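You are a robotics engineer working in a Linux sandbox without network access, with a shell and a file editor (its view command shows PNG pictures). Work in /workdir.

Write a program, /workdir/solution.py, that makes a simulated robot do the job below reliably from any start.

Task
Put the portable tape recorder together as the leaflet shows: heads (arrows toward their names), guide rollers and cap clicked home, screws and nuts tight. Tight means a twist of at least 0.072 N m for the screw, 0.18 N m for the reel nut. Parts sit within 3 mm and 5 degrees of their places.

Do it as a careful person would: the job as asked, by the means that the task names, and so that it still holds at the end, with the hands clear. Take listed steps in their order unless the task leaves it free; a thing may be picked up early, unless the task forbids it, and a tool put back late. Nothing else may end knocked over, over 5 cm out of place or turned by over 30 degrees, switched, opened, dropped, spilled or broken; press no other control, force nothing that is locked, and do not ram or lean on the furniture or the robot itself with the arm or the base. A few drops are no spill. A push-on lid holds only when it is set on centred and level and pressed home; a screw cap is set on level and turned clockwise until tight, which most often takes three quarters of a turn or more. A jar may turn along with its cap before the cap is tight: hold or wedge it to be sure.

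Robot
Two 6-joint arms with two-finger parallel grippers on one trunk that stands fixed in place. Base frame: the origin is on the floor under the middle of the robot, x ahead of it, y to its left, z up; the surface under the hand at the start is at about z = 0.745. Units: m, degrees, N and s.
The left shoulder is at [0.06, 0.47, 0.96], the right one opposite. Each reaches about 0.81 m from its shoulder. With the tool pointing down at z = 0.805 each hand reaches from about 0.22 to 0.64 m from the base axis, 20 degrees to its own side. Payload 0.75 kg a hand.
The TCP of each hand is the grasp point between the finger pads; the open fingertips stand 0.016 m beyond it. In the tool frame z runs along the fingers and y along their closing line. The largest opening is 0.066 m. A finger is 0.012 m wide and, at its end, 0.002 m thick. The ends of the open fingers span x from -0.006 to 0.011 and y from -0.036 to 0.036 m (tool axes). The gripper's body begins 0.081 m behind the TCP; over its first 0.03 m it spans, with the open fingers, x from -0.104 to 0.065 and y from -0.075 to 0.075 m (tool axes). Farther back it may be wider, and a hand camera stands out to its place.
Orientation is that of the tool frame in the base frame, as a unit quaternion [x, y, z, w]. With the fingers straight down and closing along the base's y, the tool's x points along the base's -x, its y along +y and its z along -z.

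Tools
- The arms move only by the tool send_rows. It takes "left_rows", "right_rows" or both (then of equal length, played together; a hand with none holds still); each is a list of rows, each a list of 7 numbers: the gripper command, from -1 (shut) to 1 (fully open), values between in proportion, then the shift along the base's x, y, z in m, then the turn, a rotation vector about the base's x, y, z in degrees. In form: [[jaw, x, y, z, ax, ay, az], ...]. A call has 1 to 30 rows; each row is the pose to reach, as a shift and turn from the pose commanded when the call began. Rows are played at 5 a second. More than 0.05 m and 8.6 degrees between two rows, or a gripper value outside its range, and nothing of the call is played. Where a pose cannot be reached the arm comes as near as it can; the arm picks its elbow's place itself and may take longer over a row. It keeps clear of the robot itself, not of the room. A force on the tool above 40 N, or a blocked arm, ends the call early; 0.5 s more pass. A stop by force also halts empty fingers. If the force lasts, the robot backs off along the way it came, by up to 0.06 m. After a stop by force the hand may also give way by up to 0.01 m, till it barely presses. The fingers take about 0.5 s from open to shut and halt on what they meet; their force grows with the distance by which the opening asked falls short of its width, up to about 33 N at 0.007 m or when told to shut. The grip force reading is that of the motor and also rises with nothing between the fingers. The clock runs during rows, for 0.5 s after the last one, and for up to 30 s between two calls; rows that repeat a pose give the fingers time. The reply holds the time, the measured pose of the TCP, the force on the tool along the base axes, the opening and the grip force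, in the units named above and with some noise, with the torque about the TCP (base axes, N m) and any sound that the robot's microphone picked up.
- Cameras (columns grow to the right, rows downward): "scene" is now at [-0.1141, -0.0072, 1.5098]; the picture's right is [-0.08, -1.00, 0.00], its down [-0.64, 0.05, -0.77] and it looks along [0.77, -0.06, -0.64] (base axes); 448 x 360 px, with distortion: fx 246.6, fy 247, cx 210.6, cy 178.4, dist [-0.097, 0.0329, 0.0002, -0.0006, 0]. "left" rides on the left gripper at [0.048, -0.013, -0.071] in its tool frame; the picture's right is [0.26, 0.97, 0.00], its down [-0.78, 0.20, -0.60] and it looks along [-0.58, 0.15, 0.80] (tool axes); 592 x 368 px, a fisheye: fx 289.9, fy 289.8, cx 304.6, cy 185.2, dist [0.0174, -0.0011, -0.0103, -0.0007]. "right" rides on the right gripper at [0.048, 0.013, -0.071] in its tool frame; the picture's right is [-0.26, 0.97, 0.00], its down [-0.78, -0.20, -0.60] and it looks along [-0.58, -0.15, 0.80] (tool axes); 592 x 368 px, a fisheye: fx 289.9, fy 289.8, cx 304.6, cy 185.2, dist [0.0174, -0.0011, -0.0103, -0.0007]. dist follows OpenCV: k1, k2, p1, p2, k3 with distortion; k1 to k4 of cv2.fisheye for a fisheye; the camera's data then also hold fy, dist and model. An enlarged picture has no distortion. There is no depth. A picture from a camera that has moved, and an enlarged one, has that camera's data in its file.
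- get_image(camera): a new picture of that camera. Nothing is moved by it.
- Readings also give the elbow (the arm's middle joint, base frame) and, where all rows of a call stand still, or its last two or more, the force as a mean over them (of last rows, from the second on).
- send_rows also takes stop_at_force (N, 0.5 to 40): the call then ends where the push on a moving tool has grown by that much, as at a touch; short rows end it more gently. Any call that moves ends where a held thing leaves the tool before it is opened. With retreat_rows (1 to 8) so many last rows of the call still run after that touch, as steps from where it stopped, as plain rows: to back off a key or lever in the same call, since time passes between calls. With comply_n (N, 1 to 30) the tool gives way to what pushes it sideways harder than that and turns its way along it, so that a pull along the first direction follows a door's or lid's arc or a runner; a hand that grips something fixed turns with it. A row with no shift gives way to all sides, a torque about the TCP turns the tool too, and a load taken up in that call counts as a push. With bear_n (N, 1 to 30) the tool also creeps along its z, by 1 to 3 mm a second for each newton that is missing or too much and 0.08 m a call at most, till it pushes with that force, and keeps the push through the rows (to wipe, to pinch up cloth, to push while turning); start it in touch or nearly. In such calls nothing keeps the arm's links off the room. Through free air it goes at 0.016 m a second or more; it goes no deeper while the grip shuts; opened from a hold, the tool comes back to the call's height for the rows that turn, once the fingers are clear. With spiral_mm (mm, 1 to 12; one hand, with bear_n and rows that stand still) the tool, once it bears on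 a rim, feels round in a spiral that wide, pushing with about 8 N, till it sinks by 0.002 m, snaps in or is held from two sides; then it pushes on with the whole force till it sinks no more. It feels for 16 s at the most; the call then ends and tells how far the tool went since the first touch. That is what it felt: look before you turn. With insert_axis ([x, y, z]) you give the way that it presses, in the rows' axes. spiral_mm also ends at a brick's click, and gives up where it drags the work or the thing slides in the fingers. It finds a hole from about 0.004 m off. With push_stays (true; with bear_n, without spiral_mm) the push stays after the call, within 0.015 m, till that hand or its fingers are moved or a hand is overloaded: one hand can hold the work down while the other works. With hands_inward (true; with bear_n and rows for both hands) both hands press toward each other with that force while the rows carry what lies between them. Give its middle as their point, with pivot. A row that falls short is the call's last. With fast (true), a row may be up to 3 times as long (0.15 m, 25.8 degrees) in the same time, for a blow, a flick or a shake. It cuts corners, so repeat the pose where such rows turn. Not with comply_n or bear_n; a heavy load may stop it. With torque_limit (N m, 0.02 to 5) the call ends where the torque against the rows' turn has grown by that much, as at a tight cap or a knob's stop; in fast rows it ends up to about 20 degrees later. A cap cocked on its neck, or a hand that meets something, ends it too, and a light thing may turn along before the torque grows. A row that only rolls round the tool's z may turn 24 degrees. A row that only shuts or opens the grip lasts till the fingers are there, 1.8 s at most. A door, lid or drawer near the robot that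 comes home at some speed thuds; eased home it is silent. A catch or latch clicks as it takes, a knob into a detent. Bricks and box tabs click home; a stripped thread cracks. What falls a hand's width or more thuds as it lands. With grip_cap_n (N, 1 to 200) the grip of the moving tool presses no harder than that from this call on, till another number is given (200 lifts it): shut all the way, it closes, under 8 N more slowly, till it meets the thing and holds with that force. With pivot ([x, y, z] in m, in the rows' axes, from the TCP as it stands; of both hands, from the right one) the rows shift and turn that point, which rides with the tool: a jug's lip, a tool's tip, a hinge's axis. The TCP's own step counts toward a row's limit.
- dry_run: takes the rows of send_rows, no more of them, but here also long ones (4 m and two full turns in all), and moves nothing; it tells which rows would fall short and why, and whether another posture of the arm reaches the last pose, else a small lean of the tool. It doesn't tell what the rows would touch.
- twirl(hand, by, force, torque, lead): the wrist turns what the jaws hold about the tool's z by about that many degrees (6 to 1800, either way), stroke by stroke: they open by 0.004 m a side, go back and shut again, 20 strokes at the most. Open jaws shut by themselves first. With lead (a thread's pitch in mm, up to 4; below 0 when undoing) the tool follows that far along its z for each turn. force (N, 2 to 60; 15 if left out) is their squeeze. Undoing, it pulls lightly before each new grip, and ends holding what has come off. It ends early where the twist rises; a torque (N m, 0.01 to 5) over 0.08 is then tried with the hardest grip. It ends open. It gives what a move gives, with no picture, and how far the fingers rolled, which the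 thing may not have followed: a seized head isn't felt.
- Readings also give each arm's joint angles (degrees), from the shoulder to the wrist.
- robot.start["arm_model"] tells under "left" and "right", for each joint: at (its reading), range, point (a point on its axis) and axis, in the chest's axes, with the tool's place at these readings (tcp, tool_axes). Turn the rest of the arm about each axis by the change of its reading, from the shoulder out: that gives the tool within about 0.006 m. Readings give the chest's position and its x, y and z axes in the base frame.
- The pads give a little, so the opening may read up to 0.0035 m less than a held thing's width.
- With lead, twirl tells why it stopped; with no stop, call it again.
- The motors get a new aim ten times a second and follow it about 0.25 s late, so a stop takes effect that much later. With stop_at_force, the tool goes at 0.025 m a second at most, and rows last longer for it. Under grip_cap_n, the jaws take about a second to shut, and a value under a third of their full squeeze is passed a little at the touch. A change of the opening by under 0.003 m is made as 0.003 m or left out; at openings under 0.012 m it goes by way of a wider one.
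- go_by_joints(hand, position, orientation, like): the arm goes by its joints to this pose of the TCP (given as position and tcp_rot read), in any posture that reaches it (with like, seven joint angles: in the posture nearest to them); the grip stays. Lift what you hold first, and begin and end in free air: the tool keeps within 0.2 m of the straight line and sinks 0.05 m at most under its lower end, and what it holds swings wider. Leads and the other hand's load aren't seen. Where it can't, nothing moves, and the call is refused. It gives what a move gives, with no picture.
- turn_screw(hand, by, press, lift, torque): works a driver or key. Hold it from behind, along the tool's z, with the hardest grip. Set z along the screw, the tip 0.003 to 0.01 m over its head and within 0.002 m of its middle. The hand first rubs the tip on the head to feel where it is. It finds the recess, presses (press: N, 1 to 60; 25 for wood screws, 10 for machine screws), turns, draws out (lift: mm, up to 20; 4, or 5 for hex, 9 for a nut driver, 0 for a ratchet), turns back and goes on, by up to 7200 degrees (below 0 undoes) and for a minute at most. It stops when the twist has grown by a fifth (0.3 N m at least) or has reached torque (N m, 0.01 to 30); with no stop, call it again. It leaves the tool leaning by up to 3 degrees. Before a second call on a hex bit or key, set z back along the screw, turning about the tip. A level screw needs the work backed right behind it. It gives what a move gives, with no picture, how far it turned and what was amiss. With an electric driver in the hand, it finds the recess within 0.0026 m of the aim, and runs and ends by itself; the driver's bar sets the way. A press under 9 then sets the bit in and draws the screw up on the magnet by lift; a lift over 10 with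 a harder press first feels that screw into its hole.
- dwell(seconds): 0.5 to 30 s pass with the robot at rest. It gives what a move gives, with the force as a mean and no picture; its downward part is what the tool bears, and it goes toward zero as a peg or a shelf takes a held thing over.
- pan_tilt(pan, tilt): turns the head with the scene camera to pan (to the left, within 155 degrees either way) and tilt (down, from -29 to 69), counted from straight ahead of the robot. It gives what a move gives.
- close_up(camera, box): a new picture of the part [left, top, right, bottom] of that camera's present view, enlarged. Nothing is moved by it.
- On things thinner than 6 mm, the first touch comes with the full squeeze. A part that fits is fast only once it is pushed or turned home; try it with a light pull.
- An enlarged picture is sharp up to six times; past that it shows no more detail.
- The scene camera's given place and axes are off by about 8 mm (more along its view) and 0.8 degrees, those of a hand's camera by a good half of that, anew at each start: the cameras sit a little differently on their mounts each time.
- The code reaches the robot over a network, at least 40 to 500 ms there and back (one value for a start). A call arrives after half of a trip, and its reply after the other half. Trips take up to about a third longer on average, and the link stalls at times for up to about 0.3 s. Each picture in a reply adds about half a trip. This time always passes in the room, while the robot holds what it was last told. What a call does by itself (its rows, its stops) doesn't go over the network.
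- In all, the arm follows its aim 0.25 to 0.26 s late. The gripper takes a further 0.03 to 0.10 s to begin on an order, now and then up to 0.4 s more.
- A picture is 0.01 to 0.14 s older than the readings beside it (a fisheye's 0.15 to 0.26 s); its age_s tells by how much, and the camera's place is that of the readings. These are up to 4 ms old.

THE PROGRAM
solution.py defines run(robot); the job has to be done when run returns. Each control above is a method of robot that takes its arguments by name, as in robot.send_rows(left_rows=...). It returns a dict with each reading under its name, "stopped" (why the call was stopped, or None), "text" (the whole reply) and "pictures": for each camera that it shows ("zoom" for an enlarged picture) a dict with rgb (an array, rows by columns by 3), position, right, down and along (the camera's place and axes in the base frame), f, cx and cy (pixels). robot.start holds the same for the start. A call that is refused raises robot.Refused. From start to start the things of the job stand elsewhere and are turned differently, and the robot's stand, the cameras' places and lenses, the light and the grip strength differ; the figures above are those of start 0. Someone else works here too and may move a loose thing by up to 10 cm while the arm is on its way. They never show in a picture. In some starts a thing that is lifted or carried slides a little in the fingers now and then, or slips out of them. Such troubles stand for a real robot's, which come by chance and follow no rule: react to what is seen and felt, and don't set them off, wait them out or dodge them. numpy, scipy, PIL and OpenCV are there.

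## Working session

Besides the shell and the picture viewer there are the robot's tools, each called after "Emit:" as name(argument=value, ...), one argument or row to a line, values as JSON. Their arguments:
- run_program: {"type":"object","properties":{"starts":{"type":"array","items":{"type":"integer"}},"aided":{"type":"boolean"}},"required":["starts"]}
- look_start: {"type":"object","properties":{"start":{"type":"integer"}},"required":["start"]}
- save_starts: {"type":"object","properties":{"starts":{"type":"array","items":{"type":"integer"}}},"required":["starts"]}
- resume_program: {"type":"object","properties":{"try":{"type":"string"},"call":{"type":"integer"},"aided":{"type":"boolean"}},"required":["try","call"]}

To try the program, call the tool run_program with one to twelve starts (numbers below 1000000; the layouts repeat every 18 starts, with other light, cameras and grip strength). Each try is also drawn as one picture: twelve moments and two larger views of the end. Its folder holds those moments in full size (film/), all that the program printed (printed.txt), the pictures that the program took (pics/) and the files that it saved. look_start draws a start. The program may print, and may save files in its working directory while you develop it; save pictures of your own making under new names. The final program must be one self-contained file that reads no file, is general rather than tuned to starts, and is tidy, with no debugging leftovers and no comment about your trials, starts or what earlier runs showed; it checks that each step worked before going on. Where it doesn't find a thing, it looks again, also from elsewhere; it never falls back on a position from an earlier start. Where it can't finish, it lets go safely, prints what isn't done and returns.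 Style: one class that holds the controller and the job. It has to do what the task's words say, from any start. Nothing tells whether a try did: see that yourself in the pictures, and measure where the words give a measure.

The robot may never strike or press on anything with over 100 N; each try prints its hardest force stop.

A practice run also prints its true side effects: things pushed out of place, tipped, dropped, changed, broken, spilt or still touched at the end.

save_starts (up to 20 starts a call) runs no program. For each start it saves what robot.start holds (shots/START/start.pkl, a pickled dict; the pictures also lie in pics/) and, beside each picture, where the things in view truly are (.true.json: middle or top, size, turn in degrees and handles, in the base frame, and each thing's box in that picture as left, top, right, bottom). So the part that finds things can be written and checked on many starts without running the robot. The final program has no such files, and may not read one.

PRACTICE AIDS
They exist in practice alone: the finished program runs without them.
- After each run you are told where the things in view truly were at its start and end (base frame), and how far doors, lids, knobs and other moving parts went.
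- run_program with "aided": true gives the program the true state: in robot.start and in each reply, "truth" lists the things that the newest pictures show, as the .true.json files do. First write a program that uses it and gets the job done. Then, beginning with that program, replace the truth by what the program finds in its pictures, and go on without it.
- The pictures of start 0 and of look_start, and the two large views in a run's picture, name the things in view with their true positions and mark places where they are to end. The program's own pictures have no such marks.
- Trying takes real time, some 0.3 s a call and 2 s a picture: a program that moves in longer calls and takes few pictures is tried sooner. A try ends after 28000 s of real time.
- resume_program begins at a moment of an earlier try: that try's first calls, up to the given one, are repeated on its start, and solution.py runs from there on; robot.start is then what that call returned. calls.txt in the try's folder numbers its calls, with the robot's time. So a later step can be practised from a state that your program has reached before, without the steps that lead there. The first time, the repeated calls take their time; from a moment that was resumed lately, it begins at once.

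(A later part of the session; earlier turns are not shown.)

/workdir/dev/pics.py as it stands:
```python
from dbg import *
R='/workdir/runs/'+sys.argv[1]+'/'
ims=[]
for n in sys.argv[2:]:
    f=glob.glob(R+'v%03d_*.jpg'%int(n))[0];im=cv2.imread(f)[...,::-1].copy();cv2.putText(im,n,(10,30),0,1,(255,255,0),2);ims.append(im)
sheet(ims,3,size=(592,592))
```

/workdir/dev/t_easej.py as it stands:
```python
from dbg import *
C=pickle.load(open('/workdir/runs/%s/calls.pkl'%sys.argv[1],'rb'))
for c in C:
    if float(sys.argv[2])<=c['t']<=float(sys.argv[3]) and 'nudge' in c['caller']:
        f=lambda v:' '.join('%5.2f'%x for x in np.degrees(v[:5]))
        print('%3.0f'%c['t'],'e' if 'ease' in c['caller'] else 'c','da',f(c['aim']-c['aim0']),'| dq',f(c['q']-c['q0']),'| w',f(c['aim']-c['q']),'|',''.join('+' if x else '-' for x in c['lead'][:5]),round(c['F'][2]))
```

```bash
cd /workdir; sed -n 35,155p runs/034_start218/log.txt | grep -v "##" | cut -c1-120; python3 dev/t_easej.py 034_start218 160 215
```

```text
   136   settle 2 calls, miss [-1.3  0.1 -0.3] of 1.5 Fz 0.4
   137 look right -> v010
   143   settle 6 calls, miss [ 0.2  0.2 -0.6] of 0.6 Fz 1.2
   145   settle 2 calls, miss [-0.  -0.4 -0.3] of 0.6 Fz 2.5
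   145   second 0.95 [-1.4 -0.   0.2 -0.3  0.1  0.2]
   147   grip 0 -> 32.5 33.3
   152 look right -> v011
   152   held 0.92 grip at [ 1.9 -0.2  9.4] slid [-0.7 -0.2 -1.4] [0.2 0.7 0.3] gap 32.5
   152   rec True 0.90 113 [-1.   0.6 -0.2 -0.   0.  -0.1]
   156   settle 3 calls, miss [ 0.   0.5 -0.1] of 1 Fz -0.4
   157 look right -> v012
   157   held 0.92 grip at [ 1.9 -0.2  9.4] slid [ 0.    0.02 -0.05] [0. 0. 0.] gap 32.5
   157   rec True 0.82 175 [-0.1  0.2 -0.1  0.1 -0.1  0. ]
   165   settle 9 calls, miss [ 0.3  0.4 -0.2] of 0.5 Fz -2.0
   166     ease [ 0.   0.8 33.9] 0.6 miss [ 0.8 -0.   1.2] F [ 7.  6. -2.]
   167     ease [ 0.7 -1.4 33.2] 0.6 miss [-1.4 -0.7 -0.3] F [ 2.  3. -2.]
   168     ease [-1.1 -0.1 33.8] 0.3 miss [-0.   1.1  1. ] F [ 2.  2. -0.]
   169     ease [-0.6 -0.2 32.4] 0.3 miss [-0.1  0.6 -1.1] F [6. 5. 0.]
   170     ease [ 1.4  0.2 31.7] 0.8 miss [ 0.2 -1.4  0. ] F [-0.  1. -0.]
   171     ease [-0.7  0.1 33.3] 0.4 miss [0.1 0.7 2. ] F [ 1.  3. -0.]
   172     ease [-1.2  0.6 33.4] 0.5 miss [0.6 1.2 0.7] F [4. 2. 1.]
   172     ease [ 0.8 -1.6 33. ] 0.6 miss [-1.6 -0.8  0. ] F [-2. -3. -1.]
   173     ease [ 0.4  1.1 33.1] 0.8 miss [ 1.1 -0.4  0.6] F [-1.  0.  0.]
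   174     ease [-1.6  0.5 33.5] 0.4 miss [0.5 1.6 0.8] F [ 3.  2. -0.]
   175     ease [-0.5 -0.7 32.4] 0.3 miss [-0.7  0.5 -0.7] F [2. 2. 0.]
   176     ease [ 1.3 -0.  31.8] 0.7 miss [-0.  -1.3 -0.2] F [-2. -2. -1.]
   177     ease [-0.7 -1.2 32.2] 0.3 miss [-1.2  0.7  0.8] F [-1. -2.  0.]
   178     ease [ 0.4 -0.3 31.9] 0.6 miss [-0.3 -0.4  0.2] F [-4. -4. -1.]
   179     ease [-0.   0.5 32.2] 0.6 miss [0.5 0.  1.3] F [-2. -3. -0.]
   179     ease [-0.3  0.3 32.2] 0.5 miss [0.3 0.3 1.1] F [-3. -4. -2.]
   180     ease [-0.5  0.1 32.3] 0.5 miss [0.1 0.5 1.3] F [-5. -6. -1.]
   181     ease [-1.4  1.1 32.4] 0.6 miss [1.1 1.4 1.2] F [3. 2. 1.]
   182     ease [ 1.4 -1.6 30.8] 0.8 miss [-1.6 -1.4 -1.2] F [-4. -4. -1.]
   183     ease [ 0.2 -0.1 30.6] 0.6 miss [-0.1 -0.2  0.2] F [-4. -5.  0.]
   184     ease [ 0.   0.1 30.2] 0.6 miss [0.2 0.2 0.9] F [-6. -6. -1.]
   185     ease [-0.3  0.4 30.2] 0.5 miss [0.3 0.3 1.4] F [-6. -6. -0.]
   186     ease [-0.5  0.6 30.1] 0.5 miss [0.6 0.5 0.9] F [-4. -3.  0.]
   186     ease [-0.9 -0.2 28.9] 0.4 miss [-0.2  0.9 -0.8] F [-4. -3. -0.]
   187     ease [-0.8 -0.1 28.3] 0.4 miss [-0.1  0.8 -0.3] F [-0.  0.  0.]
   188     ease [-0.9 -0.5 27.1] 0.4 miss [-0.5  0.9 -0.7] F [ 2.  3. -0.]
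   189     ease [-0.9 -0.9 26.8] 0.6 miss [-0.9  0.9  0.1] F [-2. -1. -1.]
   190     ease [-0.8 -0.8 26.5] 1.1 miss [-0.8  0.8  0.1] F [-1.  0.  1.]
   191     ease [-0.9 -1.1 26.8] 0.5 miss [-1.1  0.9  0.7] F [-2. -2. -2.]
   192     ease [-0.8 -1.  26.8] 0.4 miss [-1.   0.8  0.4] F [-2. -1.  0.]
   192     ease [-0.8 -0.4 27. ] 0.3 miss [-0.4  0.8  0.6] F [-1.  1.  0.]
   193     ease [-0.8 -0.2 26.9] 0.3 miss [-0.2  0.8  0.3] F [0. 2. 1.]
   194     ease [-0.7 -0.1 26.5] 0.2 miss [-0.1  0.7 -0. ] F [1. 3. 1.]
   195     ease [-0.8  0.3 25. ] 0.2 miss [ 0.3  0.8 -0.9] F [-0.  2. -1.]
   196     ease [-0.9  0.6 24.6] 0.1 miss [0.6 0.9 2.2] F [1. 4. 2.]
   197     ease [-0.8  0.9 23.3] 0.2 miss [0.9 0.8 1.3] F [3. 6. 1.]
   198     ease [-0.6  0.7 22.9] 0.2 miss [0.7 0.6 2.1] F [2. 5. 1.]
   199     ease [-0.1 -1.7 19.2] 0.2 miss [-1.7  0.1 -1.1] F [-3.  1. -1.]
   200     ease [-0.1 -2.2 17.7] 0.5 miss [-2.2  0.1  1.2] F [-5. -1.  1.]
   201     ease [-0.1 -1.2 15.1] 0.5 miss [-1.2  0.1  0. ] F [-2.  2.  1.]
   201     ease [-0.2  0.4 13.6] 0.2 miss [0.4 0.2 1.1] F [-1.  3.  2.]
   202     ease [-0.3  1.1 11.7] 0.1 miss [1.1 0.3 0.6] F [0. 3. 1.]
   203     ease [-0.7  0.8  8.8] 0.1 miss [ 0.8  0.7 -0.2] F [1. 5. 2.]
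   204     ease [-0.6 -0.4  7.5] 0.4 miss [-0.4  0.6  1.2] F [-3.  0.  0.]
   205     ease [-0.7 -0.   6.9] 0.5 miss [-0.   0.7  2. ] F [-4.  1.  1.]
   206     ease [-0.6  0.4  5.2] 0.2 miss [0.4 0.6 0.9] F [0. 6. 6.]
   207     ease [-0.6  0.3  5.1] 0.2 miss [-0.6  0.6 -0.1] F [-4.  1.  3.]
   208     ease [-0.6  0.4  5.1] 0.2 miss [-0.5  0.6  1.8] F [-0.  4.  6.]
   208     ease [-0.6  0.5  5. ] 0.1 miss [ 0.1  0.  -0.1] F [-0.  4.  6.]
   209     ease [-0.6  0.5  4.9] 0.1 miss [ 0.9 -0.2 -0.1] F [-2.  3.  3.]
   209   EASE False 4.95 rest 0 clear 31
   213 look right -> v013
   213   held 0.87 grip at [ 2.  -0.2  9.2] slid [ 0.14  0.   -0.12] [-0.1 -2.3  0.2] gap 32.5
   213   rec True 0.87 151 [ 0.  -0.1 -0.  -0.  -0.  -0.1]
   218   settle 4 calls, miss [ 0.2  0.7 -0.6] of 1 Fz 0.3
   219 look right -> v014
   219   held 0.93 grip at [ 2.  -0.1  9.2] slid [ 0.03  0.07 -0.09] [ 0.  0. -0.] gap 32.5
   219   rec True 0.88 164 [-0.2 -0.   0.1 -0.  -0.1  0. ]
   230   settle 12 calls, miss [-0.6 -0.5 -1.7] of 0.5 Fz -1.6
   231     ease [ 0.5 -0.3 32.7] 1.2 miss [-0.3 -0.5  0.9] F [-5. -5. -2.]
   232     ease [-0.9  1.1 34.4] 0.9 miss [1.1 0.9 2.5] F [-7. -7. -1.]
   233     ease [-0.3 -0.5 34. ] 1.3 miss [-0.5  0.3 -0.1] F [-5. -6. -1.]
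   234     ease [-2.4  1.5 34.1] 0.7 miss [1.6 2.3 1. ] F [ 0. -1.  1.]
   235     ease [ 0.8 -0.1 31.6] 1.5 miss [-0.1 -0.8 -2.2] F [-4. -2. -1.]
   235     ease [ 0.8 -0.3 32.6] 1.5 miss [-0.3 -0.8  1.5] F [-8. -7. -2.]
   236     ease [ 0.5 -0.1 32.7] 1.5 miss [-0.1 -0.5  0.5] F [-6. -8. -1.]
   237     ease [ 0.1  0.1 31.5] 1.5 miss [ 0.1 -0.1 -0.3] F [-6. -6. -1.]
   238     ease [-2.3 -0.4 29.2] 1.1 miss [-0.5  2.4 -1. ] F [-2. -2. -1.]
   239     ease [-0.7  0.5 29.1] 1.3 miss [0.5 0.7 0.3] F [2. 2. 0.]
   240     ease [-0.6  0.  28.9] 1.3 miss [0.  0.6 0.2] F [ 0. -1.  0.]
   241     ease [-0.5 -0.7 29.9] 1.6 miss [-0.7  0.6  1.8] F [-7. -5. -1.]
   242     ease [-0.4  0.7 26.9] 1.6 miss [ 0.7  0.4 -2.6] F [3. 4. 2.]
   242     ease [-0.3 -0.7 26.7] 1.7 miss [-0.7  0.3  0.2] F [-1.  0. -2.]
   243     ease [-0.7  0.7 26.9] 1.6 miss [0.8 0.7 0.7] F [ 2.  2. -0.]
   244     ease [-0.3 -1.1 26.7] 1.8 miss [-1.1  0.4  0.1] F [-3. -1. -1.]
   245     ease [-0.4 -0.3 26.8] 1.7 miss [-0.3  0.4  0.5] F [2. 1. 0.]
   246     ease [-0.5 -0.2 26.6] 1.7 miss [-0.2  0.5  0.8] F [-3. -1.  0.]
   247     ease [-0.5  0.4 26.5] 1.7 miss [0.4 0.5 0.8] F [-1.  1.  0.]
   248     ease [-0.4  0.3 24.7] 1.7 miss [ 0.3  0.4 -1.1] F [0. 3. 0.]
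   249     ease [-0.2 -0.7 24.6] 1.9 miss [-0.7  0.2  2.5] F [-2. -1.  0.]
   250     ease [-0.4 -1.  23.1] 1.7 miss [-1.   0.4  1.1] F [-4. -3. -0.]
   251     ease [-0.6  0.6 21.6] 1.5 miss [0.6 0.6 1.1] F [-3. -2.  0.]
   252     ease [-0.5  2.8 20.1] 1.2 miss [2.8 0.5 1.1] F [-1.  1.  1.]
   252     ease [-0.6  0.5 17.4] 1.8 miss [ 0.5  0.6 -0.1] F [-1.  1.  1.]
   253     ease [-0.3 -1.3 14.5] 2.3 miss [-1.3  0.4 -0.3] F [-6. -4.  0.]
   254     ease [-0.5  0.  12.7] 2.2 miss [0.  0.5 0.8] F [-4. -3. -0.]
   255     ease [-0.4  1.1 11.9] 2.0 miss [1.2 0.4 1.8] F [-2. -1.  1.]
   256     ease [-0.4  1.9  9.5] 1.9 miss [1.9 0.4 0.2] F [1. 3. 1.]
   257     ease [-0.5  0.8  8.6] 2.1 miss [0.8 0.4 1.8] F [2. 3. 3.]
   258     ease [-0.2  0.4  8. ] 2.1 miss [0.4 0.2 1.5] F [-2. -1.  2.]
   258     ease [-0.3  0.5  8. ] 2.3 miss [0.5 0.3 2.3] F [-6. -4.  4.]
   259     ease [-0.3  0.6  8. ] 2.3 miss [0.6 0.3 1.2] F [-6. -5.  6.]
   260     ease [-0.2  0.6  7.9] 2.3 miss [-0.3  0.2 -0.2] F [-6. -5.  5.]
   261     ease [-0.3  0.8  8. ] 2.4 miss [ 0.3 -0.5  0.2] F [-7. -6.  4.]
   262     ease [-0.3  0.9  7.8] 2.4 miss [ 1.3 -0.5  0.4] F [-4. -5.  5.]
   263     ease [-0.7  1.3  3.9] 2.3 miss [ 2.2  0.6 -3.8] F [1. 2. 2.]
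   264     ease [-0.6  1.   3. ] 2.4 miss [ 1.9  0.6 -0.6] F [ 4.  4. -1.]
   265     ease [-0.7  0.9  3. ] 2.4 miss [1.8 0.7 0.4] F [4. 5. 1.]
   266     ease [-0.5  0.6  3.1] 2.6 miss [1.5 0.5 0.5] F [ 3.  4. -2.]
   266     ease [-0.7  0.5  3.2] 2.6 miss [1.5 0.7 0.5] F [5. 7. 0.]
   267     ease [-0.1 -0.1  2.9] 2.7 miss [0.8 0.1 0.1] F [ 5.  6. -0.]
   268     ease [ 0.3 -0.2  2.9] 2.9 miss [ 0.7 -0.3  0.4] F [-0.  2. -2.]
   269     ease [ 0.3 -0.1  2.8] 2.8 miss [ 0.8 -0.3  0.5] F [7. 6. 4.]
   269   EASE True 2.84 rest 0 clear 31
   271   grip 42 -> 41.6 0.0
   274 look right -> v015
   274   rec True 0.90 188 [-0.2  0.1  0.1  0.  -0.1  0. ]
161 c da  0.00  0.00  0.00  0.47 -0.54 | dq -0.02  0.11  0.03  0.12 -0.48 | w  0.20 -1.03 -0.10  0.49 -0.43 | ++++- 1
162 c da  0.00 -0.96  0.12  0.19 -0.02 | dq  0.02 -0.01  0.08  0.49  0.00 | w  0.18 -1.98 -0.06  0.20 -0.45 | +-++- -1
162 c da  0.00 -0.28  0.09 -0.49 -0.06 | dq  0.04  0.00  0.10 -0.31 -0.00 | w  0.14 -2.26 -0.07  0.02 -0.50 | +-+-- -1
163 c da  0.00 -0.30  0.03 -0.08 -0.09 | dq -0.00 -0.04  0.02 -0.06  0.10 | w  0.15 -2.52 -0.07  0.01 -0.70 | +-+-- -2
164 c da  0.00 -0.26  0.00 -0.01 -0.18 | dq  0.00 -0.17  0.01 -0.04 -0.35 | w  0.14 -2.61 -0.08  0.03 -0.53 | +-+-- -3
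165 c da  0.00 -0.18  0.13  0.03  0.00 | dq -0.00 -0.09 -0.03  0.03  0.06 | w  0.15 -2.70  0.07  0.02 -0.58 | +-+-- -2
166 e da  0.00  0.01  0.16  0.00 -0.11 | dq  0.02 -0.23  0.40 -0.21 -0.41 | w  0.13 -2.47 -0.16  0.23 -0.28 | +-+-- -2
167 e da  0.00  0.00  0.07  0.36  0.21 | dq  0.02 -0.11  0.33  0.21  0.18 | w  0.11 -2.36 -0.42  0.38 -0.25 | +-+++ -2
168 e da  0.00  0.75  0.00 -0.27 -0.53 | dq -0.00 -0.01 -0.01  0.15 -0.51 | w  0.11 -1.59 -0.40 -0.04 -0.27 | +++-- 0
169 e da  0.00  0.00  0.03 -0.18  0.28 | dq -0.00 -0.02  0.31 -0.04 -0.26 | w  0.12 -1.57 -0.68 -0.17  0.28 | +++-+ 0
170 e da  0.00  0.02  0.06 -0.11 -0.01 | dq -0.02  0.03 -0.01 -0.41  0.26 | w  0.13 -1.58 -0.61  0.14  0.00 | +++-+ 0
171 e da  0.00  0.06  0.00  0.50 -0.38 | dq  0.05 -0.02 -0.21  0.26 -0.09 | w  0.09 -1.50 -0.40  0.38 -0.28 | ++++- 0
172 e da  0.00  0.00  0.08 -0.28  0.03 | dq  0.01  0.00  0.01  0.01 -0.17 | w  0.08 -1.50 -0.33  0.10 -0.09 | +++-- 1
172 e da  0.00  0.00  0.03 -0.08  0.40 | dq -0.02 -0.04  0.07  0.04  0.66 | w  0.10 -1.46 -0.37 -0.02 -0.34 | +++-+ -1
173 e da  0.00  0.05  0.00 -0.08 -0.57 | dq  0.01  0.03 -0.07 -0.39 -0.46 | w  0.09 -1.44 -0.30  0.29 -0.44 | +++-- 0
174 e da  0.00  0.01  0.07  0.46  0.01 | dq -0.01 -0.03  0.09  0.51 -0.32 | w  0.10 -1.39 -0.32  0.25 -0.11 | ++++- 0
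175 e da  0.00  0.00  0.01 -0.39  0.47 | dq  0.01  0.02  0.12 -0.03  0.23 | w  0.09 -1.42 -0.43 -0.11  0.13 | +++-+ 0
176 e da  0.00  0.02  0.02 -0.17 -0.23 | dq -0.02 -0.03  0.09 -0.40  0.09 | w  0.10 -1.37 -0.50  0.12 -0.19 | +++-- -1
177 e da  0.00  0.06  0.00  0.44 -0.22 | dq  0.03  0.05 -0.09  0.50 -0.03 | w  0.08 -1.36 -0.41  0.06 -0.39 | ++++- 0
178 e da  0.00  0.02  0.00 -0.48 -0.11 | dq -0.01 -0.02  0.05 -0.32 -0.04 | w  0.09 -1.31 -0.46 -0.09 -0.46 | +++-- -1
179 e da  0.00  0.10  0.00  0.26 -0.15 | dq  0.01  0.01 -0.06 -0.07 -0.14 | w  0.09 -1.22 -0.40  0.23 -0.47 | ++++- 0
179 e da  0.00  0.06  0.06  0.09 -0.03 | dq  0.01  0.01 -0.00  0.08 -0.01 | w  0.08 -1.17 -0.33  0.25 -0.49 | ++++- -2
180 e da  0.00  0.06  0.07  0.01 -0.03 | dq  0.00 -0.01 -0.00  0.04  0.00 | w  0.08 -1.10 -0.26  0.22 -0.52 | ++++- -1
181 e da  0.00  0.05  0.07 -0.03 -0.02 | dq  0.01  0.02 -0.03  0.00 -0.30 | w  0.07 -1.07 -0.16  0.19 -0.24 | ++++- 1
182 e da  0.00  0.00  0.02 -0.26  0.51 | dq -0.01  0.00  0.20 -0.05  0.70 | w  0.08 -1.07 -0.34 -0.02 -0.44 | +++-+ -1
183 e da  0.00  0.07  0.00  0.03 -0.67 | dq -0.00  0.04  0.01 -0.00 -0.50 | w  0.09 -1.05 -0.35  0.01 -0.60 | +++-- 0
184 e da  0.00  0.09  0.05  0.03 -0.11 | dq  0.00  0.10 -0.10  0.00  0.00 | w  0.09 -1.05 -0.20  0.04 -0.71 | +++-- -1
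185 e da  0.00  0.09  0.05  0.03 -0.11 | dq  0.00  0.04 -0.08  0.01 -0.03 | w  0.08 -1.00 -0.07  0.05 -0.79 | +++-- 0
186 e da  0.00  0.03  0.10  0.03 -0.03 | dq -0.00  0.02  0.00 -0.00 -0.08 | w  0.09 -0.99  0.03  0.09 -0.74 | +++-- 0
186 e da  0.00  0.00  0.05  0.24  0.28 | dq  0.04  0.12 -0.01  0.11  0.02 | w  0.05 -1.11  0.09  0.22 -0.48 | +++++ 0
187 e da  0.00  0.00  0.04 -0.35  0.04 | dq -0.01  0.02  0.10 -0.00 -0.11 | w  0.06 -1.13  0.04 -0.14 -0.33 | +++-+ 0
188 e da  0.00  0.00  0.06 -0.12  0.02 | dq  0.01  0.02  0.20  0.06 -0.21 | w  0.05 -1.14 -0.11 -0.32 -0.10 | +++-+ 0
189 e da  0.00  0.00  0.04 -0.19 -0.00 | dq  0.12  0.01  0.01 -0.24  0.03 | w -0.07 -1.15 -0.08 -0.26 -0.13 | +++-+ -1
190 e da  0.00  0.00  0.04 -0.24 -0.24 | dq  0.18  0.01 -0.02 -0.50 -0.02 | w -0.25 -1.16 -0.01 -0.00 -0.35 | +++-- 1
191 e da -0.56  0.02  0.07  0.72 -0.05 | dq -0.23 -0.00  0.01  0.68  0.09 | w -0.58 -1.14  0.05  0.04 -0.49 | -+++- -2
192 e da -0.19  0.02  0.05  0.19 -0.08 | dq -0.05  0.00  0.00  0.12  0.01 | w -0.72 -1.12  0.09  0.11 -0.58 | -+++- 0
192 e da -0.17  0.02  0.05  0.16 -0.08 | dq -0.06 -0.01  0.01  0.06 -0.10 | w -0.82 -1.08  0.13  0.22 -0.56 | -+++- 0
193 e da -0.12  0.00  0.08  0.14 -0.02 | dq -0.02  0.00  0.02  0.01 -0.06 | w -0.93 -1.09  0.19  0.34 -0.51 | -+++- 1
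194 e da -0.11  0.00  0.07  0.13  0.02 | dq -0.17  0.05  0.04  0.43 -0.04 | w -0.86 -1.14  0.22  0.05 -0.46 | -+++- 1
195 e da -0.02  0.00  0.08 -0.29 -0.00 | dq -0.04 -0.01  0.32  0.09 -0.47 | w -0.84 -1.13 -0.03 -0.33  0.00 | -++-- -1
196 e da  0.00  0.15  0.12 -0.08 -0.05 | dq  0.00  0.02  0.02 -0.05 -0.11 | w -0.84 -1.00  0.07 -0.36  0.06 | -++-- 2
197 e da  0.00  0.14  0.14 -0.04 -0.02 | dq -0.00  0.03  0.20 -0.04 -0.28 | w -0.84 -0.89  0.02 -0.37  0.32 | -++-- 1
198 e da  0.00  0.14  0.15  0.02  0.01 | dq -0.00  0.00  0.08  0.02 -0.03 | w -0.84 -0.75  0.08 -0.36  0.37 | -++-- 1
199 e da  0.00  0.16  0.12  0.02 -0.03 | dq  0.07 -0.01  0.71  0.17 -0.38 | w -0.91 -0.59 -0.51 -0.51  0.72 | -++-- -1
200 e da -0.06  0.24  0.00 -0.08 -0.35 | dq  0.06  0.39 -0.50 -0.11  0.50 | w -1.04 -0.73 -0.01 -0.49 -0.13 | -++-- 1
201 e da -0.11  0.25  0.00 -0.04 -0.45 | dq -0.04  0.32 -0.10 -0.06 -0.21 | w -1.11 -0.80  0.09 -0.46 -0.37 | -++-- 1
201 e da -0.07  0.22  0.05  0.01 -0.35 | dq -0.11  0.09  0.17  0.07 -0.53 | w -1.08 -0.67 -0.03 -0.52 -0.18 | -++-- 2
202 e da  0.00  0.16  0.14  0.26 -0.17 | dq -0.02  0.13  0.15 -0.03 -0.38 | w -1.06 -0.65 -0.03 -0.23  0.03 | -+++- 1
203 e da  0.00  0.13  0.18  0.13 -0.10 | dq  0.00  0.04  0.50  0.19 -0.67 | w -1.06 -0.56 -0.35 -0.28  0.60 | -+++- 2
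204 e da  0.00  0.14  0.16  0.02 -0.06 | dq -0.04  0.04  0.20  0.32 -0.04 | w -1.02 -0.47 -0.39 -0.59  0.58 | -+++- 0
205 e da  0.00  0.18  0.08 -0.37 -0.18 | dq -0.03  0.18 -0.23  0.03  0.11 | w -0.99 -0.46 -0.09 -0.98  0.29 | -++-- 1
206 e da  0.00  0.15  0.14 -0.12 -0.16 | dq  0.06  0.00  0.32 -0.23 -0.47 | w -1.04 -0.32 -0.27 -0.88  0.60 | -++-- 6
207 e da -0.04  0.00  0.00 -0.06  0.01 | dq  0.01  0.00  0.01  0.00  0.00 | w -1.09 -0.33 -0.27 -0.94  0.61 | -++-- 3
208 e da -0.04  0.14  0.04 -0.08 -0.13 | dq -0.01  0.00 -0.01 -0.00 -0.00 | w -1.12 -0.19 -0.23 -1.02  0.49 | -++-- 6
208 e da  0.00  0.00  0.00 -0.00 -0.00 | dq  0.00  0.00  0.00 -0.02 -0.03 | w -1.12 -0.20 -0.23 -1.00  0.52 | -++-- 6
209 e da  0.00  0.00  0.01  0.38  0.29 | dq  0.00  0.00  0.01  0.01  0.00 | w -1.13 -0.20 -0.23 -0.63  0.81 | -++++ 3
```

```bash
cd /workdir; diff dev/src_033/f_job.py dev/src/f_job.py; ls runs | grep 031; grep -A40 "===== head cover 3 insert" runs/031_start*/log.txt | grep -E "slide|creep|MEASURE|=====" | cut -c1-170 | head -70
```

```text
41,45c41,47
<         """Takes a screw through the cover, which it draws into line, and down its hole by small steps. It gives up at
<         the first touch, since a push on a caught screw tips it out of the fingers; False if it does not get down."""
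<         height, stalled = self.height_above(hand, goal), 0
<         for _ in range(30):
<             if height < seat.rest + 1.5 or stalled > 6 or self.touching(hand):
---
>         """Lowers a screw or the cover by small steps and with a light touch, since a push tips the one and drags the other.
>         A screw draws the cover into line, and feels round for its hole where it is caught. False if it does not get down."""
>         spots = [(0, 0), *disc(0.9, corners=6), *disc(1.6, corners=8)]
>         for _ in range(50):
>             height, load = self.height_above(hand, goal), self.reply[hand + "_ft_force"][2]
>             spots = spots[int(load > 3.8):]
>             if height < seat.rest + (3.5 if load > 3.8 else 1.5) or not spots:
47,53c49,54
<             spot = (self.aside(seat) if height > seat.clear - 1.2 else np.eye(4)) @ self.over(seat, goal, height)
<             astray = np.hypot(*self.tip_miss(hand, spot)[:2])
<             step = 2.4 if height < seat.clear - 4.5 else np.clip(1.9 - 2 * astray, 0, 1.3)
<             self.nudge(hand, shift(z=-step) @ spot)
<             before, height = height, self.height_above(hand, goal)
<             stalled = (stalled + step + 0.8) * (height > before - 0.3)
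<         return height < seat.rest + 3.5
---
>             aim = shift(*spots[0]) @ (self.aside(seat) if height > seat.clear - 2 else np.eye(4)) @ self.over(seat, goal, height)
>             miss = self.tip_miss(hand, aim)[:2]
>             astray = np.hypot(*miss)
>             step = 2.6 if seat.rest + 4 < height < seat.clear - 5 else np.clip(2 - 2 * astray, 0.4, 1.3)
>             self.nudge(hand, shift(*miss * (astray < 0.4), -np.clip(4.8 - load, 0, step)) @ aim, sinking=True)
>         return self.height_above(hand, goal) < seat.rest + 3.5
121c122
<         thing, lower, self.snapped = self.held, self.ease if seat.through else self.slide, False
---
>         thing, gently, self.snapped = self.held, seat.name in ("head cover", "screw"), False
123c124
<         for spot in ((0, 0), (0, 0), *disc(0.8, corners=4 if seat.through else 1)):
---
>         for _ in range(5 if seat.through else 3):
125c126
<             if lower(hand, seat, shift(*spot) @ goal) and (not clicks or self.press_in(hand, seat, goal)):
---
>             if (self.ease if gently else self.slide)(hand, seat, goal) and (not clicks or self.press_in(hand, seat, goal)):
130,132c131,134
<         if seat.task == "screw" and not seat.through:
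<             self.swing(hand, seat, -50, 1, 4)
<         self.follow(hand, [self.tool(hand)])
---
>         if not gently:
>             if seat.task == "screw":
>                 self.swing(hand, seat, -50, 1, 4)
>             self.follow(hand, [self.tool(hand)])
157,160c159,166
<         part, guess, loose = thing.kind, self.upright(thing), 1.5 if thing.name == "head cover" else 0.5
<         self.restated(view, thing)
<         likely = spread((loose, loose, 2), (1 / loose, 1 / loose, 5))
<         found = fit_either(view, part.shape, guess, likely, spread((1, 1, 5), 7) if thing.seat.through else likely)
---
>         part, guess, cover = thing.kind, self.upright(thing), thing.name == "head cover"
>         doubts = [spread((0.5, 0.5, 2), (2, 2, 5))] * 2
>         if cover:  # it has play on its pillars
>             guess[:2, 3] = (self.recorder() @ thing.pose)[:2, 3]
>             doubts = spread(1.3, (0.5, 0.5, 1.3)), spread(3, (1, 1, 3))
>         elif thing.seat.through:
>             doubts[1] = spread((1, 1, 5), 7)
>         found = fit_either(self.restated(view, thing), part.shape, guess, *doubts)
165,166c171,172
<         shows = (found.score > (0.25 if thing.latched else 0.42)
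<                  and np.linalg.norm((pose - thing.seat.pose)[:2, 3]) < 4 * MM and tilt_of(pose) < 14)
---
>         shows = (found.score > (0.25 if thing.latched else 0.42) and found.points >= 35 * cover
>                  and np.linalg.norm((pose - thing.seat.pose)[:2, 3]) < (6 if cover else 4) * MM and tilt_of(pose) < 14)
031_start180
031_start181
031_start182
031_start184
031_start186
031_start187
031_start189
031_start190
031_start192
031_start194
031_start196
031_start197
runs/031_start180/log.txt:   451 ===== head cover 3 insert
runs/031_start180/log.txt-   517     creep False 4 0.3 -0.4 2.5 | [ 0.8 -1.2 29.3] 0.6 F [-8. -5.  1.]
runs/031_start180/log.txt-   520     creep True 3 -1.2 -0.8 1.1 | [-0.5 -0.3 27.2] 0.6 F [-2.  0.  0.]
runs/031_start180/log.txt-   522     slide 3 push 0 [-0.6  1.7 23.4] 0.4 F [-1. -1. -0.]
runs/031_start180/log.txt-   523     slide 3 push 0 [-1.4  1.7 21.7] 0.6 F [1. 0. 2.]
runs/031_start180/log.txt-   524     slide 3 push 0 [-1.2  0.9 18.7] 0.3 F [-3. -1.  0.]
runs/031_start180/log.txt-   526     slide 3 push 0 [-1.5  2.1 17.5] 0.5 F [-0. -1.  1.]
runs/031_start180/log.txt-   527     slide 3 push 6 [-0.8 -2.1  9.4] 0.4 F [1. 1. 3.]
runs/031_start180/log.txt-   528     slide 3 push 0 [-1.7  2.2  9.6] 0.6 F [1. 0. 1.]
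runs/031_start180/log.txt-   530     slide 3 push 10 [-1.7 -0.4  0.5] 0.2 F [7. 6. 8.]
runs/031_start180/log.txt-   534   MEASURE head cover True 0.98 [ 1.9 -0.1  1.4] yaw -0.02 tilt 0.17 truth []
runs/031_start180/log.txt-   534 ===== head cover 3 finish
runs/031_start180/log.txt-   534 ===== screw 4 insert
runs/031_start181/log.txt:   476 ===== head cover 3 insert
runs/031_start181/log.txt-   542     creep True 1 0.2 0.2 3.1 | [-0.  -0.1 31.6] 0.3 F [-7. -5.  0.]
runs/031_start181/log.txt-   545     creep False 4 -0.1 0.0 3.4 | [ 0.2 -0.6 25.8] 0.6 F [-6. -5.  0.]
runs/031_start181/log.txt-   547     slide 3 push 0 [ 1.8  0.8 15.4] 0.3 F [4. 3. 0.]
runs/031_start181/log.txt-   548     slide 3 push 0 [ 0.3  2.2 13.5] 0.6 F [1. 0. 1.]
runs/031_start181/log.txt-   549     slide 3 push 0 [ 0.8  2.  10.1] 0.3 F [-2. -2.  0.]
runs/031_start181/log.txt-   551     slide 3 push 0 [0.4 1.8 8.6] 0.4 F [ 1. -0.  1.]
runs/031_start181/log.txt-   552     slide 3 push 6 [ 1.1 -1.6  1.4] 0.4 F [3. 1. 4.]
runs/031_start181/log.txt-   553     slide 3 push 0 [-0.4  0.2  1.1] 0.3 F [-10.  -9.   4.]
runs/031_start181/log.txt-   554     slide 3 push 10 [-0.4  1.2  1.2] 0.3 F [ 3.  2. 13.]
runs/031_start181/log.txt-   556     slide 3 push 0 [-0.6  1.4  1.1] 0.5 F [3. 0. 8.]
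runs/031_start181/log.txt-   557     slide 3 push 15 [-0.4  1.3  1.2] 0.6 F [ 6.  4. 17.]
runs/031_start181/log.txt-   558     slide 3 push 0 [-0.3  1.8  1.3] 0.7 F [1. 0. 2.]
runs/031_start181/log.txt-   563   MEASURE head cover True 0.89 [-0.5  1.1  1. ] yaw -0.33 tilt 0.86 truth []
runs/031_start181/log.txt-   563 ===== head cover 3 finish
runs/031_start181/log.txt-   563 ===== screw 4 insert
runs/031_start182/log.txt:   394 ===== head cover 3 insert
runs/031_start182/log.txt-   449     creep False 4 0.3 0.0 4.4 | [-0.4  1.5 33.2] 0.8 F [-3. -4.  0.]
runs/031_start182/log.txt-   453     creep False 4 1.5 0.4 5.0 | [-0.3  0.1 25.6] 0.5 F [ 3.  2. -1.]
runs/031_start182/log.txt-   454     slide 3 push 0 [-1.3  2.2 23.8] 0.7 F [-1. -0.  1.]
runs/031_start182/log.txt-   455     slide 3 push 0 [-1.   1.9 20.8] 0.5 F [-3. -2. -0.]
runs/031_start182/log.txt-   456     slide 3 push 0 [-1.5  2.1 19. ] 0.7 F [-1. -1.  0.]
runs/031_start182/log.txt-   457     slide 3 push 0 [-1.2  1.6 17.1] 0.5 F [-1.  1.  1.]
runs/031_start182/log.txt-   458     slide 3 push 0 [-0.8  1.3 15.4] 0.3 F [-3. -2.  1.]
runs/031_start182/log.txt-   460     slide 3 push 0 [-1.2  2.2 14.1] 0.5 F [-1. -1.  1.]
runs/031_start182/log.txt-   461     slide 3 push 6 [ 0.3 -0.3  7.7] 0.0 F [1. 2. 1.]
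runs/031_start182/log.txt-   462     slide 3 push 0 [-1.6  2.   5. ] 0.8 F [0. 1. 0.]
runs/031_start182/log.txt-   463     slide 3 push 0 [-1.5  2.5  3.5] 0.9 F [1. 1. 1.]
runs/031_start182/log.txt-   464     slide 3 push 10 [-0.9   0.8   0.79] 0.4 F [ 2.  2. 11.]
runs/031_start182/log.txt-   468   MEASURE head cover True 0.96 [-1.2  2.3  0.2] yaw -0.03 tilt 0.54 truth []
runs/031_start182/log.txt-   468 ===== head cover 3 finish
runs/031_start182/log.txt-   468 ===== screw 4 insert
runs/031_start184/log.txt:  1073 ===== head cover 3 insert
runs/031_start184/log.txt-  1146     creep False 4 2.3 0.1 5.8 | [-0.7  0.2 31.4] 0.4 F [-4. -2.  0.]
runs/031_start184/log.txt-  1147     creep True 1 -0.3 -0.6 3.2 | [-0.6 -0.1 28.9] 0.3 F [-2. -1. -0.]
runs/031_start184/log.txt-  1149     slide 3 push 0 [-1.  -1.9 23.9] 0.5 F [1. 1. 1.]
runs/031_start184/log.txt-  1150     slide 3 push 0 [-1.8  0.3 16.7] 0.2 F [-8. -2. -1.]
runs/031_start184/log.txt-  1152     slide 3 push 0 [-1.2 -1.3 11.6] 0.3 F [2. 1. 1.]
runs/031_start184/log.txt-  1153     slide 3 push 0 [-0.4 -1.7  8.2] 0.4 F [-1. -1.  3.]
runs/031_start184/log.txt-  1155     slide 3 push 0 [-0.6 -1.5  8.1] 0.4 F [-6. -3.  5.]
runs/031_start184/log.txt-  1156     slide 3 push 6 [-0.4 -1.6  7.9] 0.4 F [ 5.  1. 10.]
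runs/031_start184/log.txt-  1158     slide 3 push 0 [ 0.3 -1.9  8.1] 0.7 F [2. 0. 6.]
runs/031_start184/log.txt-  1159     slide 3 push 10 [ 0.2 -2.1  8. ] 0.6 F [ 4.  2. 12.]
runs/031_start184/log.txt-  1161     slide 3 push 0 [-0.2 -1.3  8.1] 0.4 F [-4. -2.  4.]
runs/031_start184/log.txt-  1162     slide 3 push 15 [-0.1 -1.7  7.8] 0.5 F [ 6.  3. 18.]
runs/031_start184/log.txt-  1164     slide 3 push 0 [ 0.8 -1.9  8.2] 0.7 F [ 2. -0.  6.]
runs/031_start187/log.txt:   466 ===== head cover 3 insert
runs/031_start187/log.txt-   529     creep True 2 0.4 1.5 5.1 | [-0.4 -0.4 30.8] 0.5 F [ 6.  4. -1.]
runs/031_start187/log.txt-   532     creep False 4 -0.4 0.4 2.6 | [ 1.4 -1.8 26.2] 0.6 F [-1. -1. -3.]
runs/031_start187/log.txt-   534     slide 3 push 0 [ 2.3 -0.9 18.9] 0.4 F [-4. -2.  0.]
runs/031_start187/log.txt-   535     slide 3 push 0 [ 1.1  0.7 11.7] 0.1 F [-0.  1.  0.]
runs/031_start187/log.txt-   536     slide 3 push 0 [0.6 1.4 6.6] 0.3 F [1. 0. 1.]
runs/031_start187/log.txt-   537     slide 3 push 0 [1.1 0.5 1.2] 0.2 F [1. 1. 1.]
runs/031_start187/log.txt-   538     slide 3 push 0 [0.  2.  0.8] 0.6 F [ 3.  1. 10.]
runs/031_start187/log.txt-   542   MEASURE head cover True 0.93 [0.6 1.1 1.3] yaw -0.07 tilt 0.25 truth []
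runs/031_start187/log.txt-   542 ===== head cover 3 finish
runs/031_start187/log.txt-   542 ===== screw 4 insert
```

```bash
cd /workdir; sed -n 22,62p runs/034_start227/log.txt | grep -v "##" | cut -c1-170; grep -h "  rec " runs/031*/log.txt | awk '{n=0; for(i=4;i<=NF;i++){ if($i ~ /^[0-9]+$/){n=$i;break}}; b=(n<10?"<10":n<25?"<25":n<40?"<40":n<60?"<60":">=60"); c[b" "$3]++} END{for(k in c) print k,c[k]}' | sort
```

```text
    84   rec True 0.81 343 [-0.7  0.4  0.3  0.4 -0.1  0.1]
    84   things 0.74 emeel:1.47 emeel:1.37 reble:1.51 reble:1.36 block:1.43 hever:1.23 scver:1.00 guler:1.37 guler:1.28 piler:1.29 renut:1.33 renut:1.32 rocap:1.35 screw:
    84 SURVEY 19 rec [512.9  -1.8 814.5] -91.32 err [ 0.1 -0.2  0.1 -0.4  0.5 -3.5] [-1.2 -0.4  0.1  3.3  1.3 -0.8] [-6.7  8.6  0.   0.  -0.  -0.4] cpu 62.19 MB 290
    84 ===== head cover 3 insert
    84 state at call 37
    84 ===== head cover 3 insert
    84 state at call 37
   126 look left -> v008
   126   rest head cover True 0.73 0.89 moved [ 0.86  0.9  -0.77] at [349.3  24.1 761.1] tilt 0.66
   126   SIDE 0.09 was 84 truth [84.0]
   130 look left -> v009
   130   rest head cover True 0.8 0.78 moved [ 0.28 -0.85  0.23] at [349.6  23.3 761.3] tilt 0.45
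   130   SIDE 0.8 was 84 truth [84.0]
   130 TAKE head cover left lean -10 cost 1.11 rise 0.0 last True end [453.3  17.6 814.5] -91 0 tilts 10 10 cpu 68.08
   141 look left -> v010
   141   rest head cover True 0.77 0.89 moved [ 0.22 -0.1   0.26] at [349.8  23.2 761.6] tilt 0.58
   147   settle 5 calls, miss [ 0.5 -0.8 -1.2] of 1.5 Fz 0.0
   148 look left -> v011
   160   settle 13 calls, miss [ 0.3 -0.5 -1.2] of 0.6 Fz 0.6
   164   settle 4 calls, miss [ 0.   0.3 -0.7] of 0.6 Fz 0.2
   164   second 0.91 [-0.2  0.1  0.9  0.1 -1.4 -0.1]
   166   grip 0 -> 32.6 32.9
   177 look left -> v012
   177   held 0.97 grip at [ 3.1  0.  10.1] slid [-0.09  0.03 -0.12] [ 0.7 -0.6  0.1] gap 32.6
   177   rec False 0.00 0.00 0 [ 0.  0.  0. -0.  0.  0.]
   177 MISHAP head cover: the recorder is not where it was
   177    in ['run', 'advance', 'insert', 'offer', 'sight_both']
   189 look left -> v013
   189   held 0.92 grip at [ 2.1  0.2 10.1] slid [-0.99  0.15 -0.04] [-0.   0.7 -0.3] gap 32.6
   191   settle 1 calls, miss [-0.7 -1.3  2.1] of 2 Fz 1.6
   193   grip 42 -> 42.7 0.1
   196   grip 52.7 -> 52.5 0.0
   202 overview [1914  690] -> v014
   202   spot 0.88 [506.9  -8.4 811.4] -90.92
   202   things 0.74 emeel:1.47 emeel:1.37 reble:1.51 reble:1.36 block:1.43 hever:1.23 scver:1.03 guler:1.38 guler:1.28 piler:1.29 renut:1.33 renut:1.32 rocap:1.35 screw:
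   202   things 0.81 
   202 SURVEY 19 rec [512.9  -1.8 814.5] -91.32 err [ 0.1 -0.2  0.1 -0.4  0.5 -3.5] [-1.2 -0.4  0.1  3.3  1.3 -0.8] [-6.7  8.6  0.   0.  -0.  -0.4] cpu 111.53 MB 332
   202 ===== head cover 3 insert
   202 state at call 101
   241 look left -> v015
   241   rest head cover True 0.72 0.88 moved [ 0.8  1.1 -0.8] at [349.1  24.9 760.9] tilt 0.67
<40 True 1
<60 True 14
>=60 False 43
>=60 True 1005
```

```bash
cd /workdir; python3 dev/pics.py 034_start227 12 && echo ok; sed -n 62,80p runs/034_start227/log.txt | grep -v "##" | cut -c1-170; grep -n "^def fit" -A62 dev/src/c_vision.py | head -110
```

```text
ok
   241   rest head cover True 0.72 0.88 moved [ 0.8  1.1 -0.8] at [349.1  24.9 760.9] tilt 0.67
   241   SIDE 0.08 was 84 truth [84.0]
   245 look left -> v016
   245   rest head cover True 0.81 0.78 moved [ 0.1 -1.2  0.3] at [349.1  23.7 761.2] tilt 0.45
   245   SIDE 0.87 was 84 truth [84.0]
   245 TAKE head cover left lean 15 cost 1.14 rise 0.0 last True end [453.3  17.6 814.5] -91 0 tilts 15 15 cpu 113.62
   251 look left -> v017
   251   rest head cover True 0.65 0.89 moved [ 0.2  2.2 -0.5] at [349.3  25.9 760.7] tilt 0.58
   255   settle 3 calls, miss [0.7 0.7 0.9] of 1.5 Fz -1.2
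   256 look left -> v018
   268   settle 13 calls, miss [ 0.6 -1.2 -0.6] of 0.6 Fz -2.3
   273   settle 6 calls, miss [ 0.3 -0.3  0.4] of 0.6 Fz 1.3
   273   second 0.94 [-0.9  0.3  1.1  0.3 -0.3  0.3]
   274   grip 0 -> 32.6 33.1
   285 look left -> v019
   285   held 0.93 grip at [ 3.7 -0.1 10.1] slid [ 1.2 -0.1 -1.4] [ 0.  -0.3  0.1] gap 32.6
   285   rec True 0.92 102 [ 1.   0.6 -0.5 -0.1  0.1  0.2]
   288   settle 2 calls, miss [0.5 0.5 0.3] of 1 Fz -0.3
   289 look left -> v020
205:def fit(view, shape, guess, covariance, keep=4):
206-    """The pose of a shape near a guess whose uncertainty is given in the shape's own frame."""
207-    trust = np.linalg.inv(covariance + 1e-12 * np.eye(6))
208-    starts = [guess] + (seek(view, shape, guess, covariance, keep) if keep else [])
209-    trials = [refine(view, shape, start, guess, trust, (9, 4)) for start in starts]
210-    steps = [apart(guess, trial.pose) for trial in trials]
211-    best = np.argmax([trial.score - 0.004 * step @ trust @ step for trial, step in zip(trials, steps)])
212-    return refine(view, shape, trials[best].pose, guess, trust, (4, 3))
213-
214-
215:def fit_either(view, shape, guess, likely, possible, keep=4):
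216-    """Fits a shape within its likely uncertainty, unless it shows poorly there and clearly better within a wider one."""
217-    found = fit(view, shape, guess, likely, keep)
218-    other = fit(view, shape, guess, possible, 6) if found.score < 0.62 else found
219-    return other if other.score > max(found.score + 0.12, 0.5) else found
220-
221-
222-# ---------------------------------------------------------------- finding things by their colours
223-
224-def sigmoid(x):
225-    return 0.5 + 0.5 * np.tanh(x / 2)
226-
227-
228-def opened(mask, size):
229-    """A mask without its parts that are narrower than so many pixels."""
230-    return cv2.morphologyEx(np.uint8(mask), cv2.MORPH_OPEN, np.ones((size, size), np.uint8)) > 0
231-
232-
233-def tints(view):
234-    """Each pixel's lightness, redness and blueness, on a log scale."""
235-    logs = np.log(cv2.GaussianBlur(view.rgb.astype(np.float32), (0, 0), 1) + 6)
236-    return np.dstack([logs.mean(2), logs[..., 0] - logs[..., 1], logs[..., 2] - logs[..., 1]])
237-
238-
239-def mat_tint(view):
240-    """The tint of the green mat, which all other colours are measured against; None if too little of it shows."""
241-    tint = tints(view)[::4, ::4].reshape(-1, 3)
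242-    green = (tint[:, 1] < -0.02) & (tint[:, 2] < 0.08) & (tint[:, 1] + tint[:, 2] < -0.15) & (tint[:, 0] > 3.7)
243-    return np.median(tint[green], 0) if green.mean() > 0.1 else None
244-
245-
246-def silhouette(view, shape, margin=0):
247-    """The pixels that a shape in the world covers."""
248-    mask = np.zeros(view.size[::-1], np.uint8)
249-    for body in lumps(shape):
250-        points = carry(inv(view.pose), body.points)
251-        if points[:, 2].max() > 0.01:
252-            points[:, 2] = points[:, 2].clip(0.01)
253-            cv2.fillConvexPoly(mask, cv2.convexHull(np.int32(project(view, points))), 1)
254-    return cv2.dilate(mask, np.ones((2 * margin + 1,) * 2, np.uint8)) > 0
255-
256-
257-def deep_shadows(tint):
258-    """The drift of the mat's tint in shadows that are wide and deep. They join the lit mat without a sharp edge."""
259-    small = cv2.resize(tint, None, fx=1 / 4, fy=1 / 4, interpolation=cv2.INTER_AREA)
260-    light, red, blue = np.moveaxis(small, 2, 0)
261-    steps, cast = cv2.morphologyEx(cv2.medianBlur(small, 3), cv2.MORPH_GRADIENT, np.ones((3, 3), np.uint8)), np.hypot(red, blue)
262-    smooth = opened((steps < (0.45, 0.2, 0.25)).all(2) & (red + blue < 0.1) & (cast < 0.07 + 0.5 * np.maximum(-light, 0)), 3)
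263-    labels = cv2.connectedComponents(np.uint8(smooth), connectivity=4)[1]
264-    mat = smooth & (np.bincount(labels.ravel(), (cast < 0.07).ravel()) > 0.4 * np.bincount(labels.ravel()))[labels]
265-    deep = np.uint8(opened(mat & (cast > 0.12) & (light < -0.5), 5))
266-    around = cv2.GaussianBlur(np.float32(cv2.dilate(deep, np.ones((21, 21), np.uint8))), (0, 0), 2)[..., None]
267-    field = cv2.GaussianBlur(np.dstack([small * mat[..., None], mat]).astype(np.float32), (0, 0), 3)
268-    return cv2.resize(around * field[..., :3] / (field[..., 3:] + 1e-3), tint.shape[1::-1])
269-
270-
271-def sharp_spots(light):
272-    """The pixels on and closely between sharp edges, which shadows do not have."""
273-    bend = abs(cv2.GaussianBlur(light, (0, 0), 0.6) - cv2.GaussianBlur(light, (0, 0), 2))
274-    return cv2.morphologyEx(np.uint8(bend > 0.022), cv2.MORPH_CLOSE, cv2.getStructuringElement(cv2.MORPH_ELLIPSE, (13, 13))) > 0
275-
276-
277-def add_paints(view, mat, ledge=None, slender=False):
```

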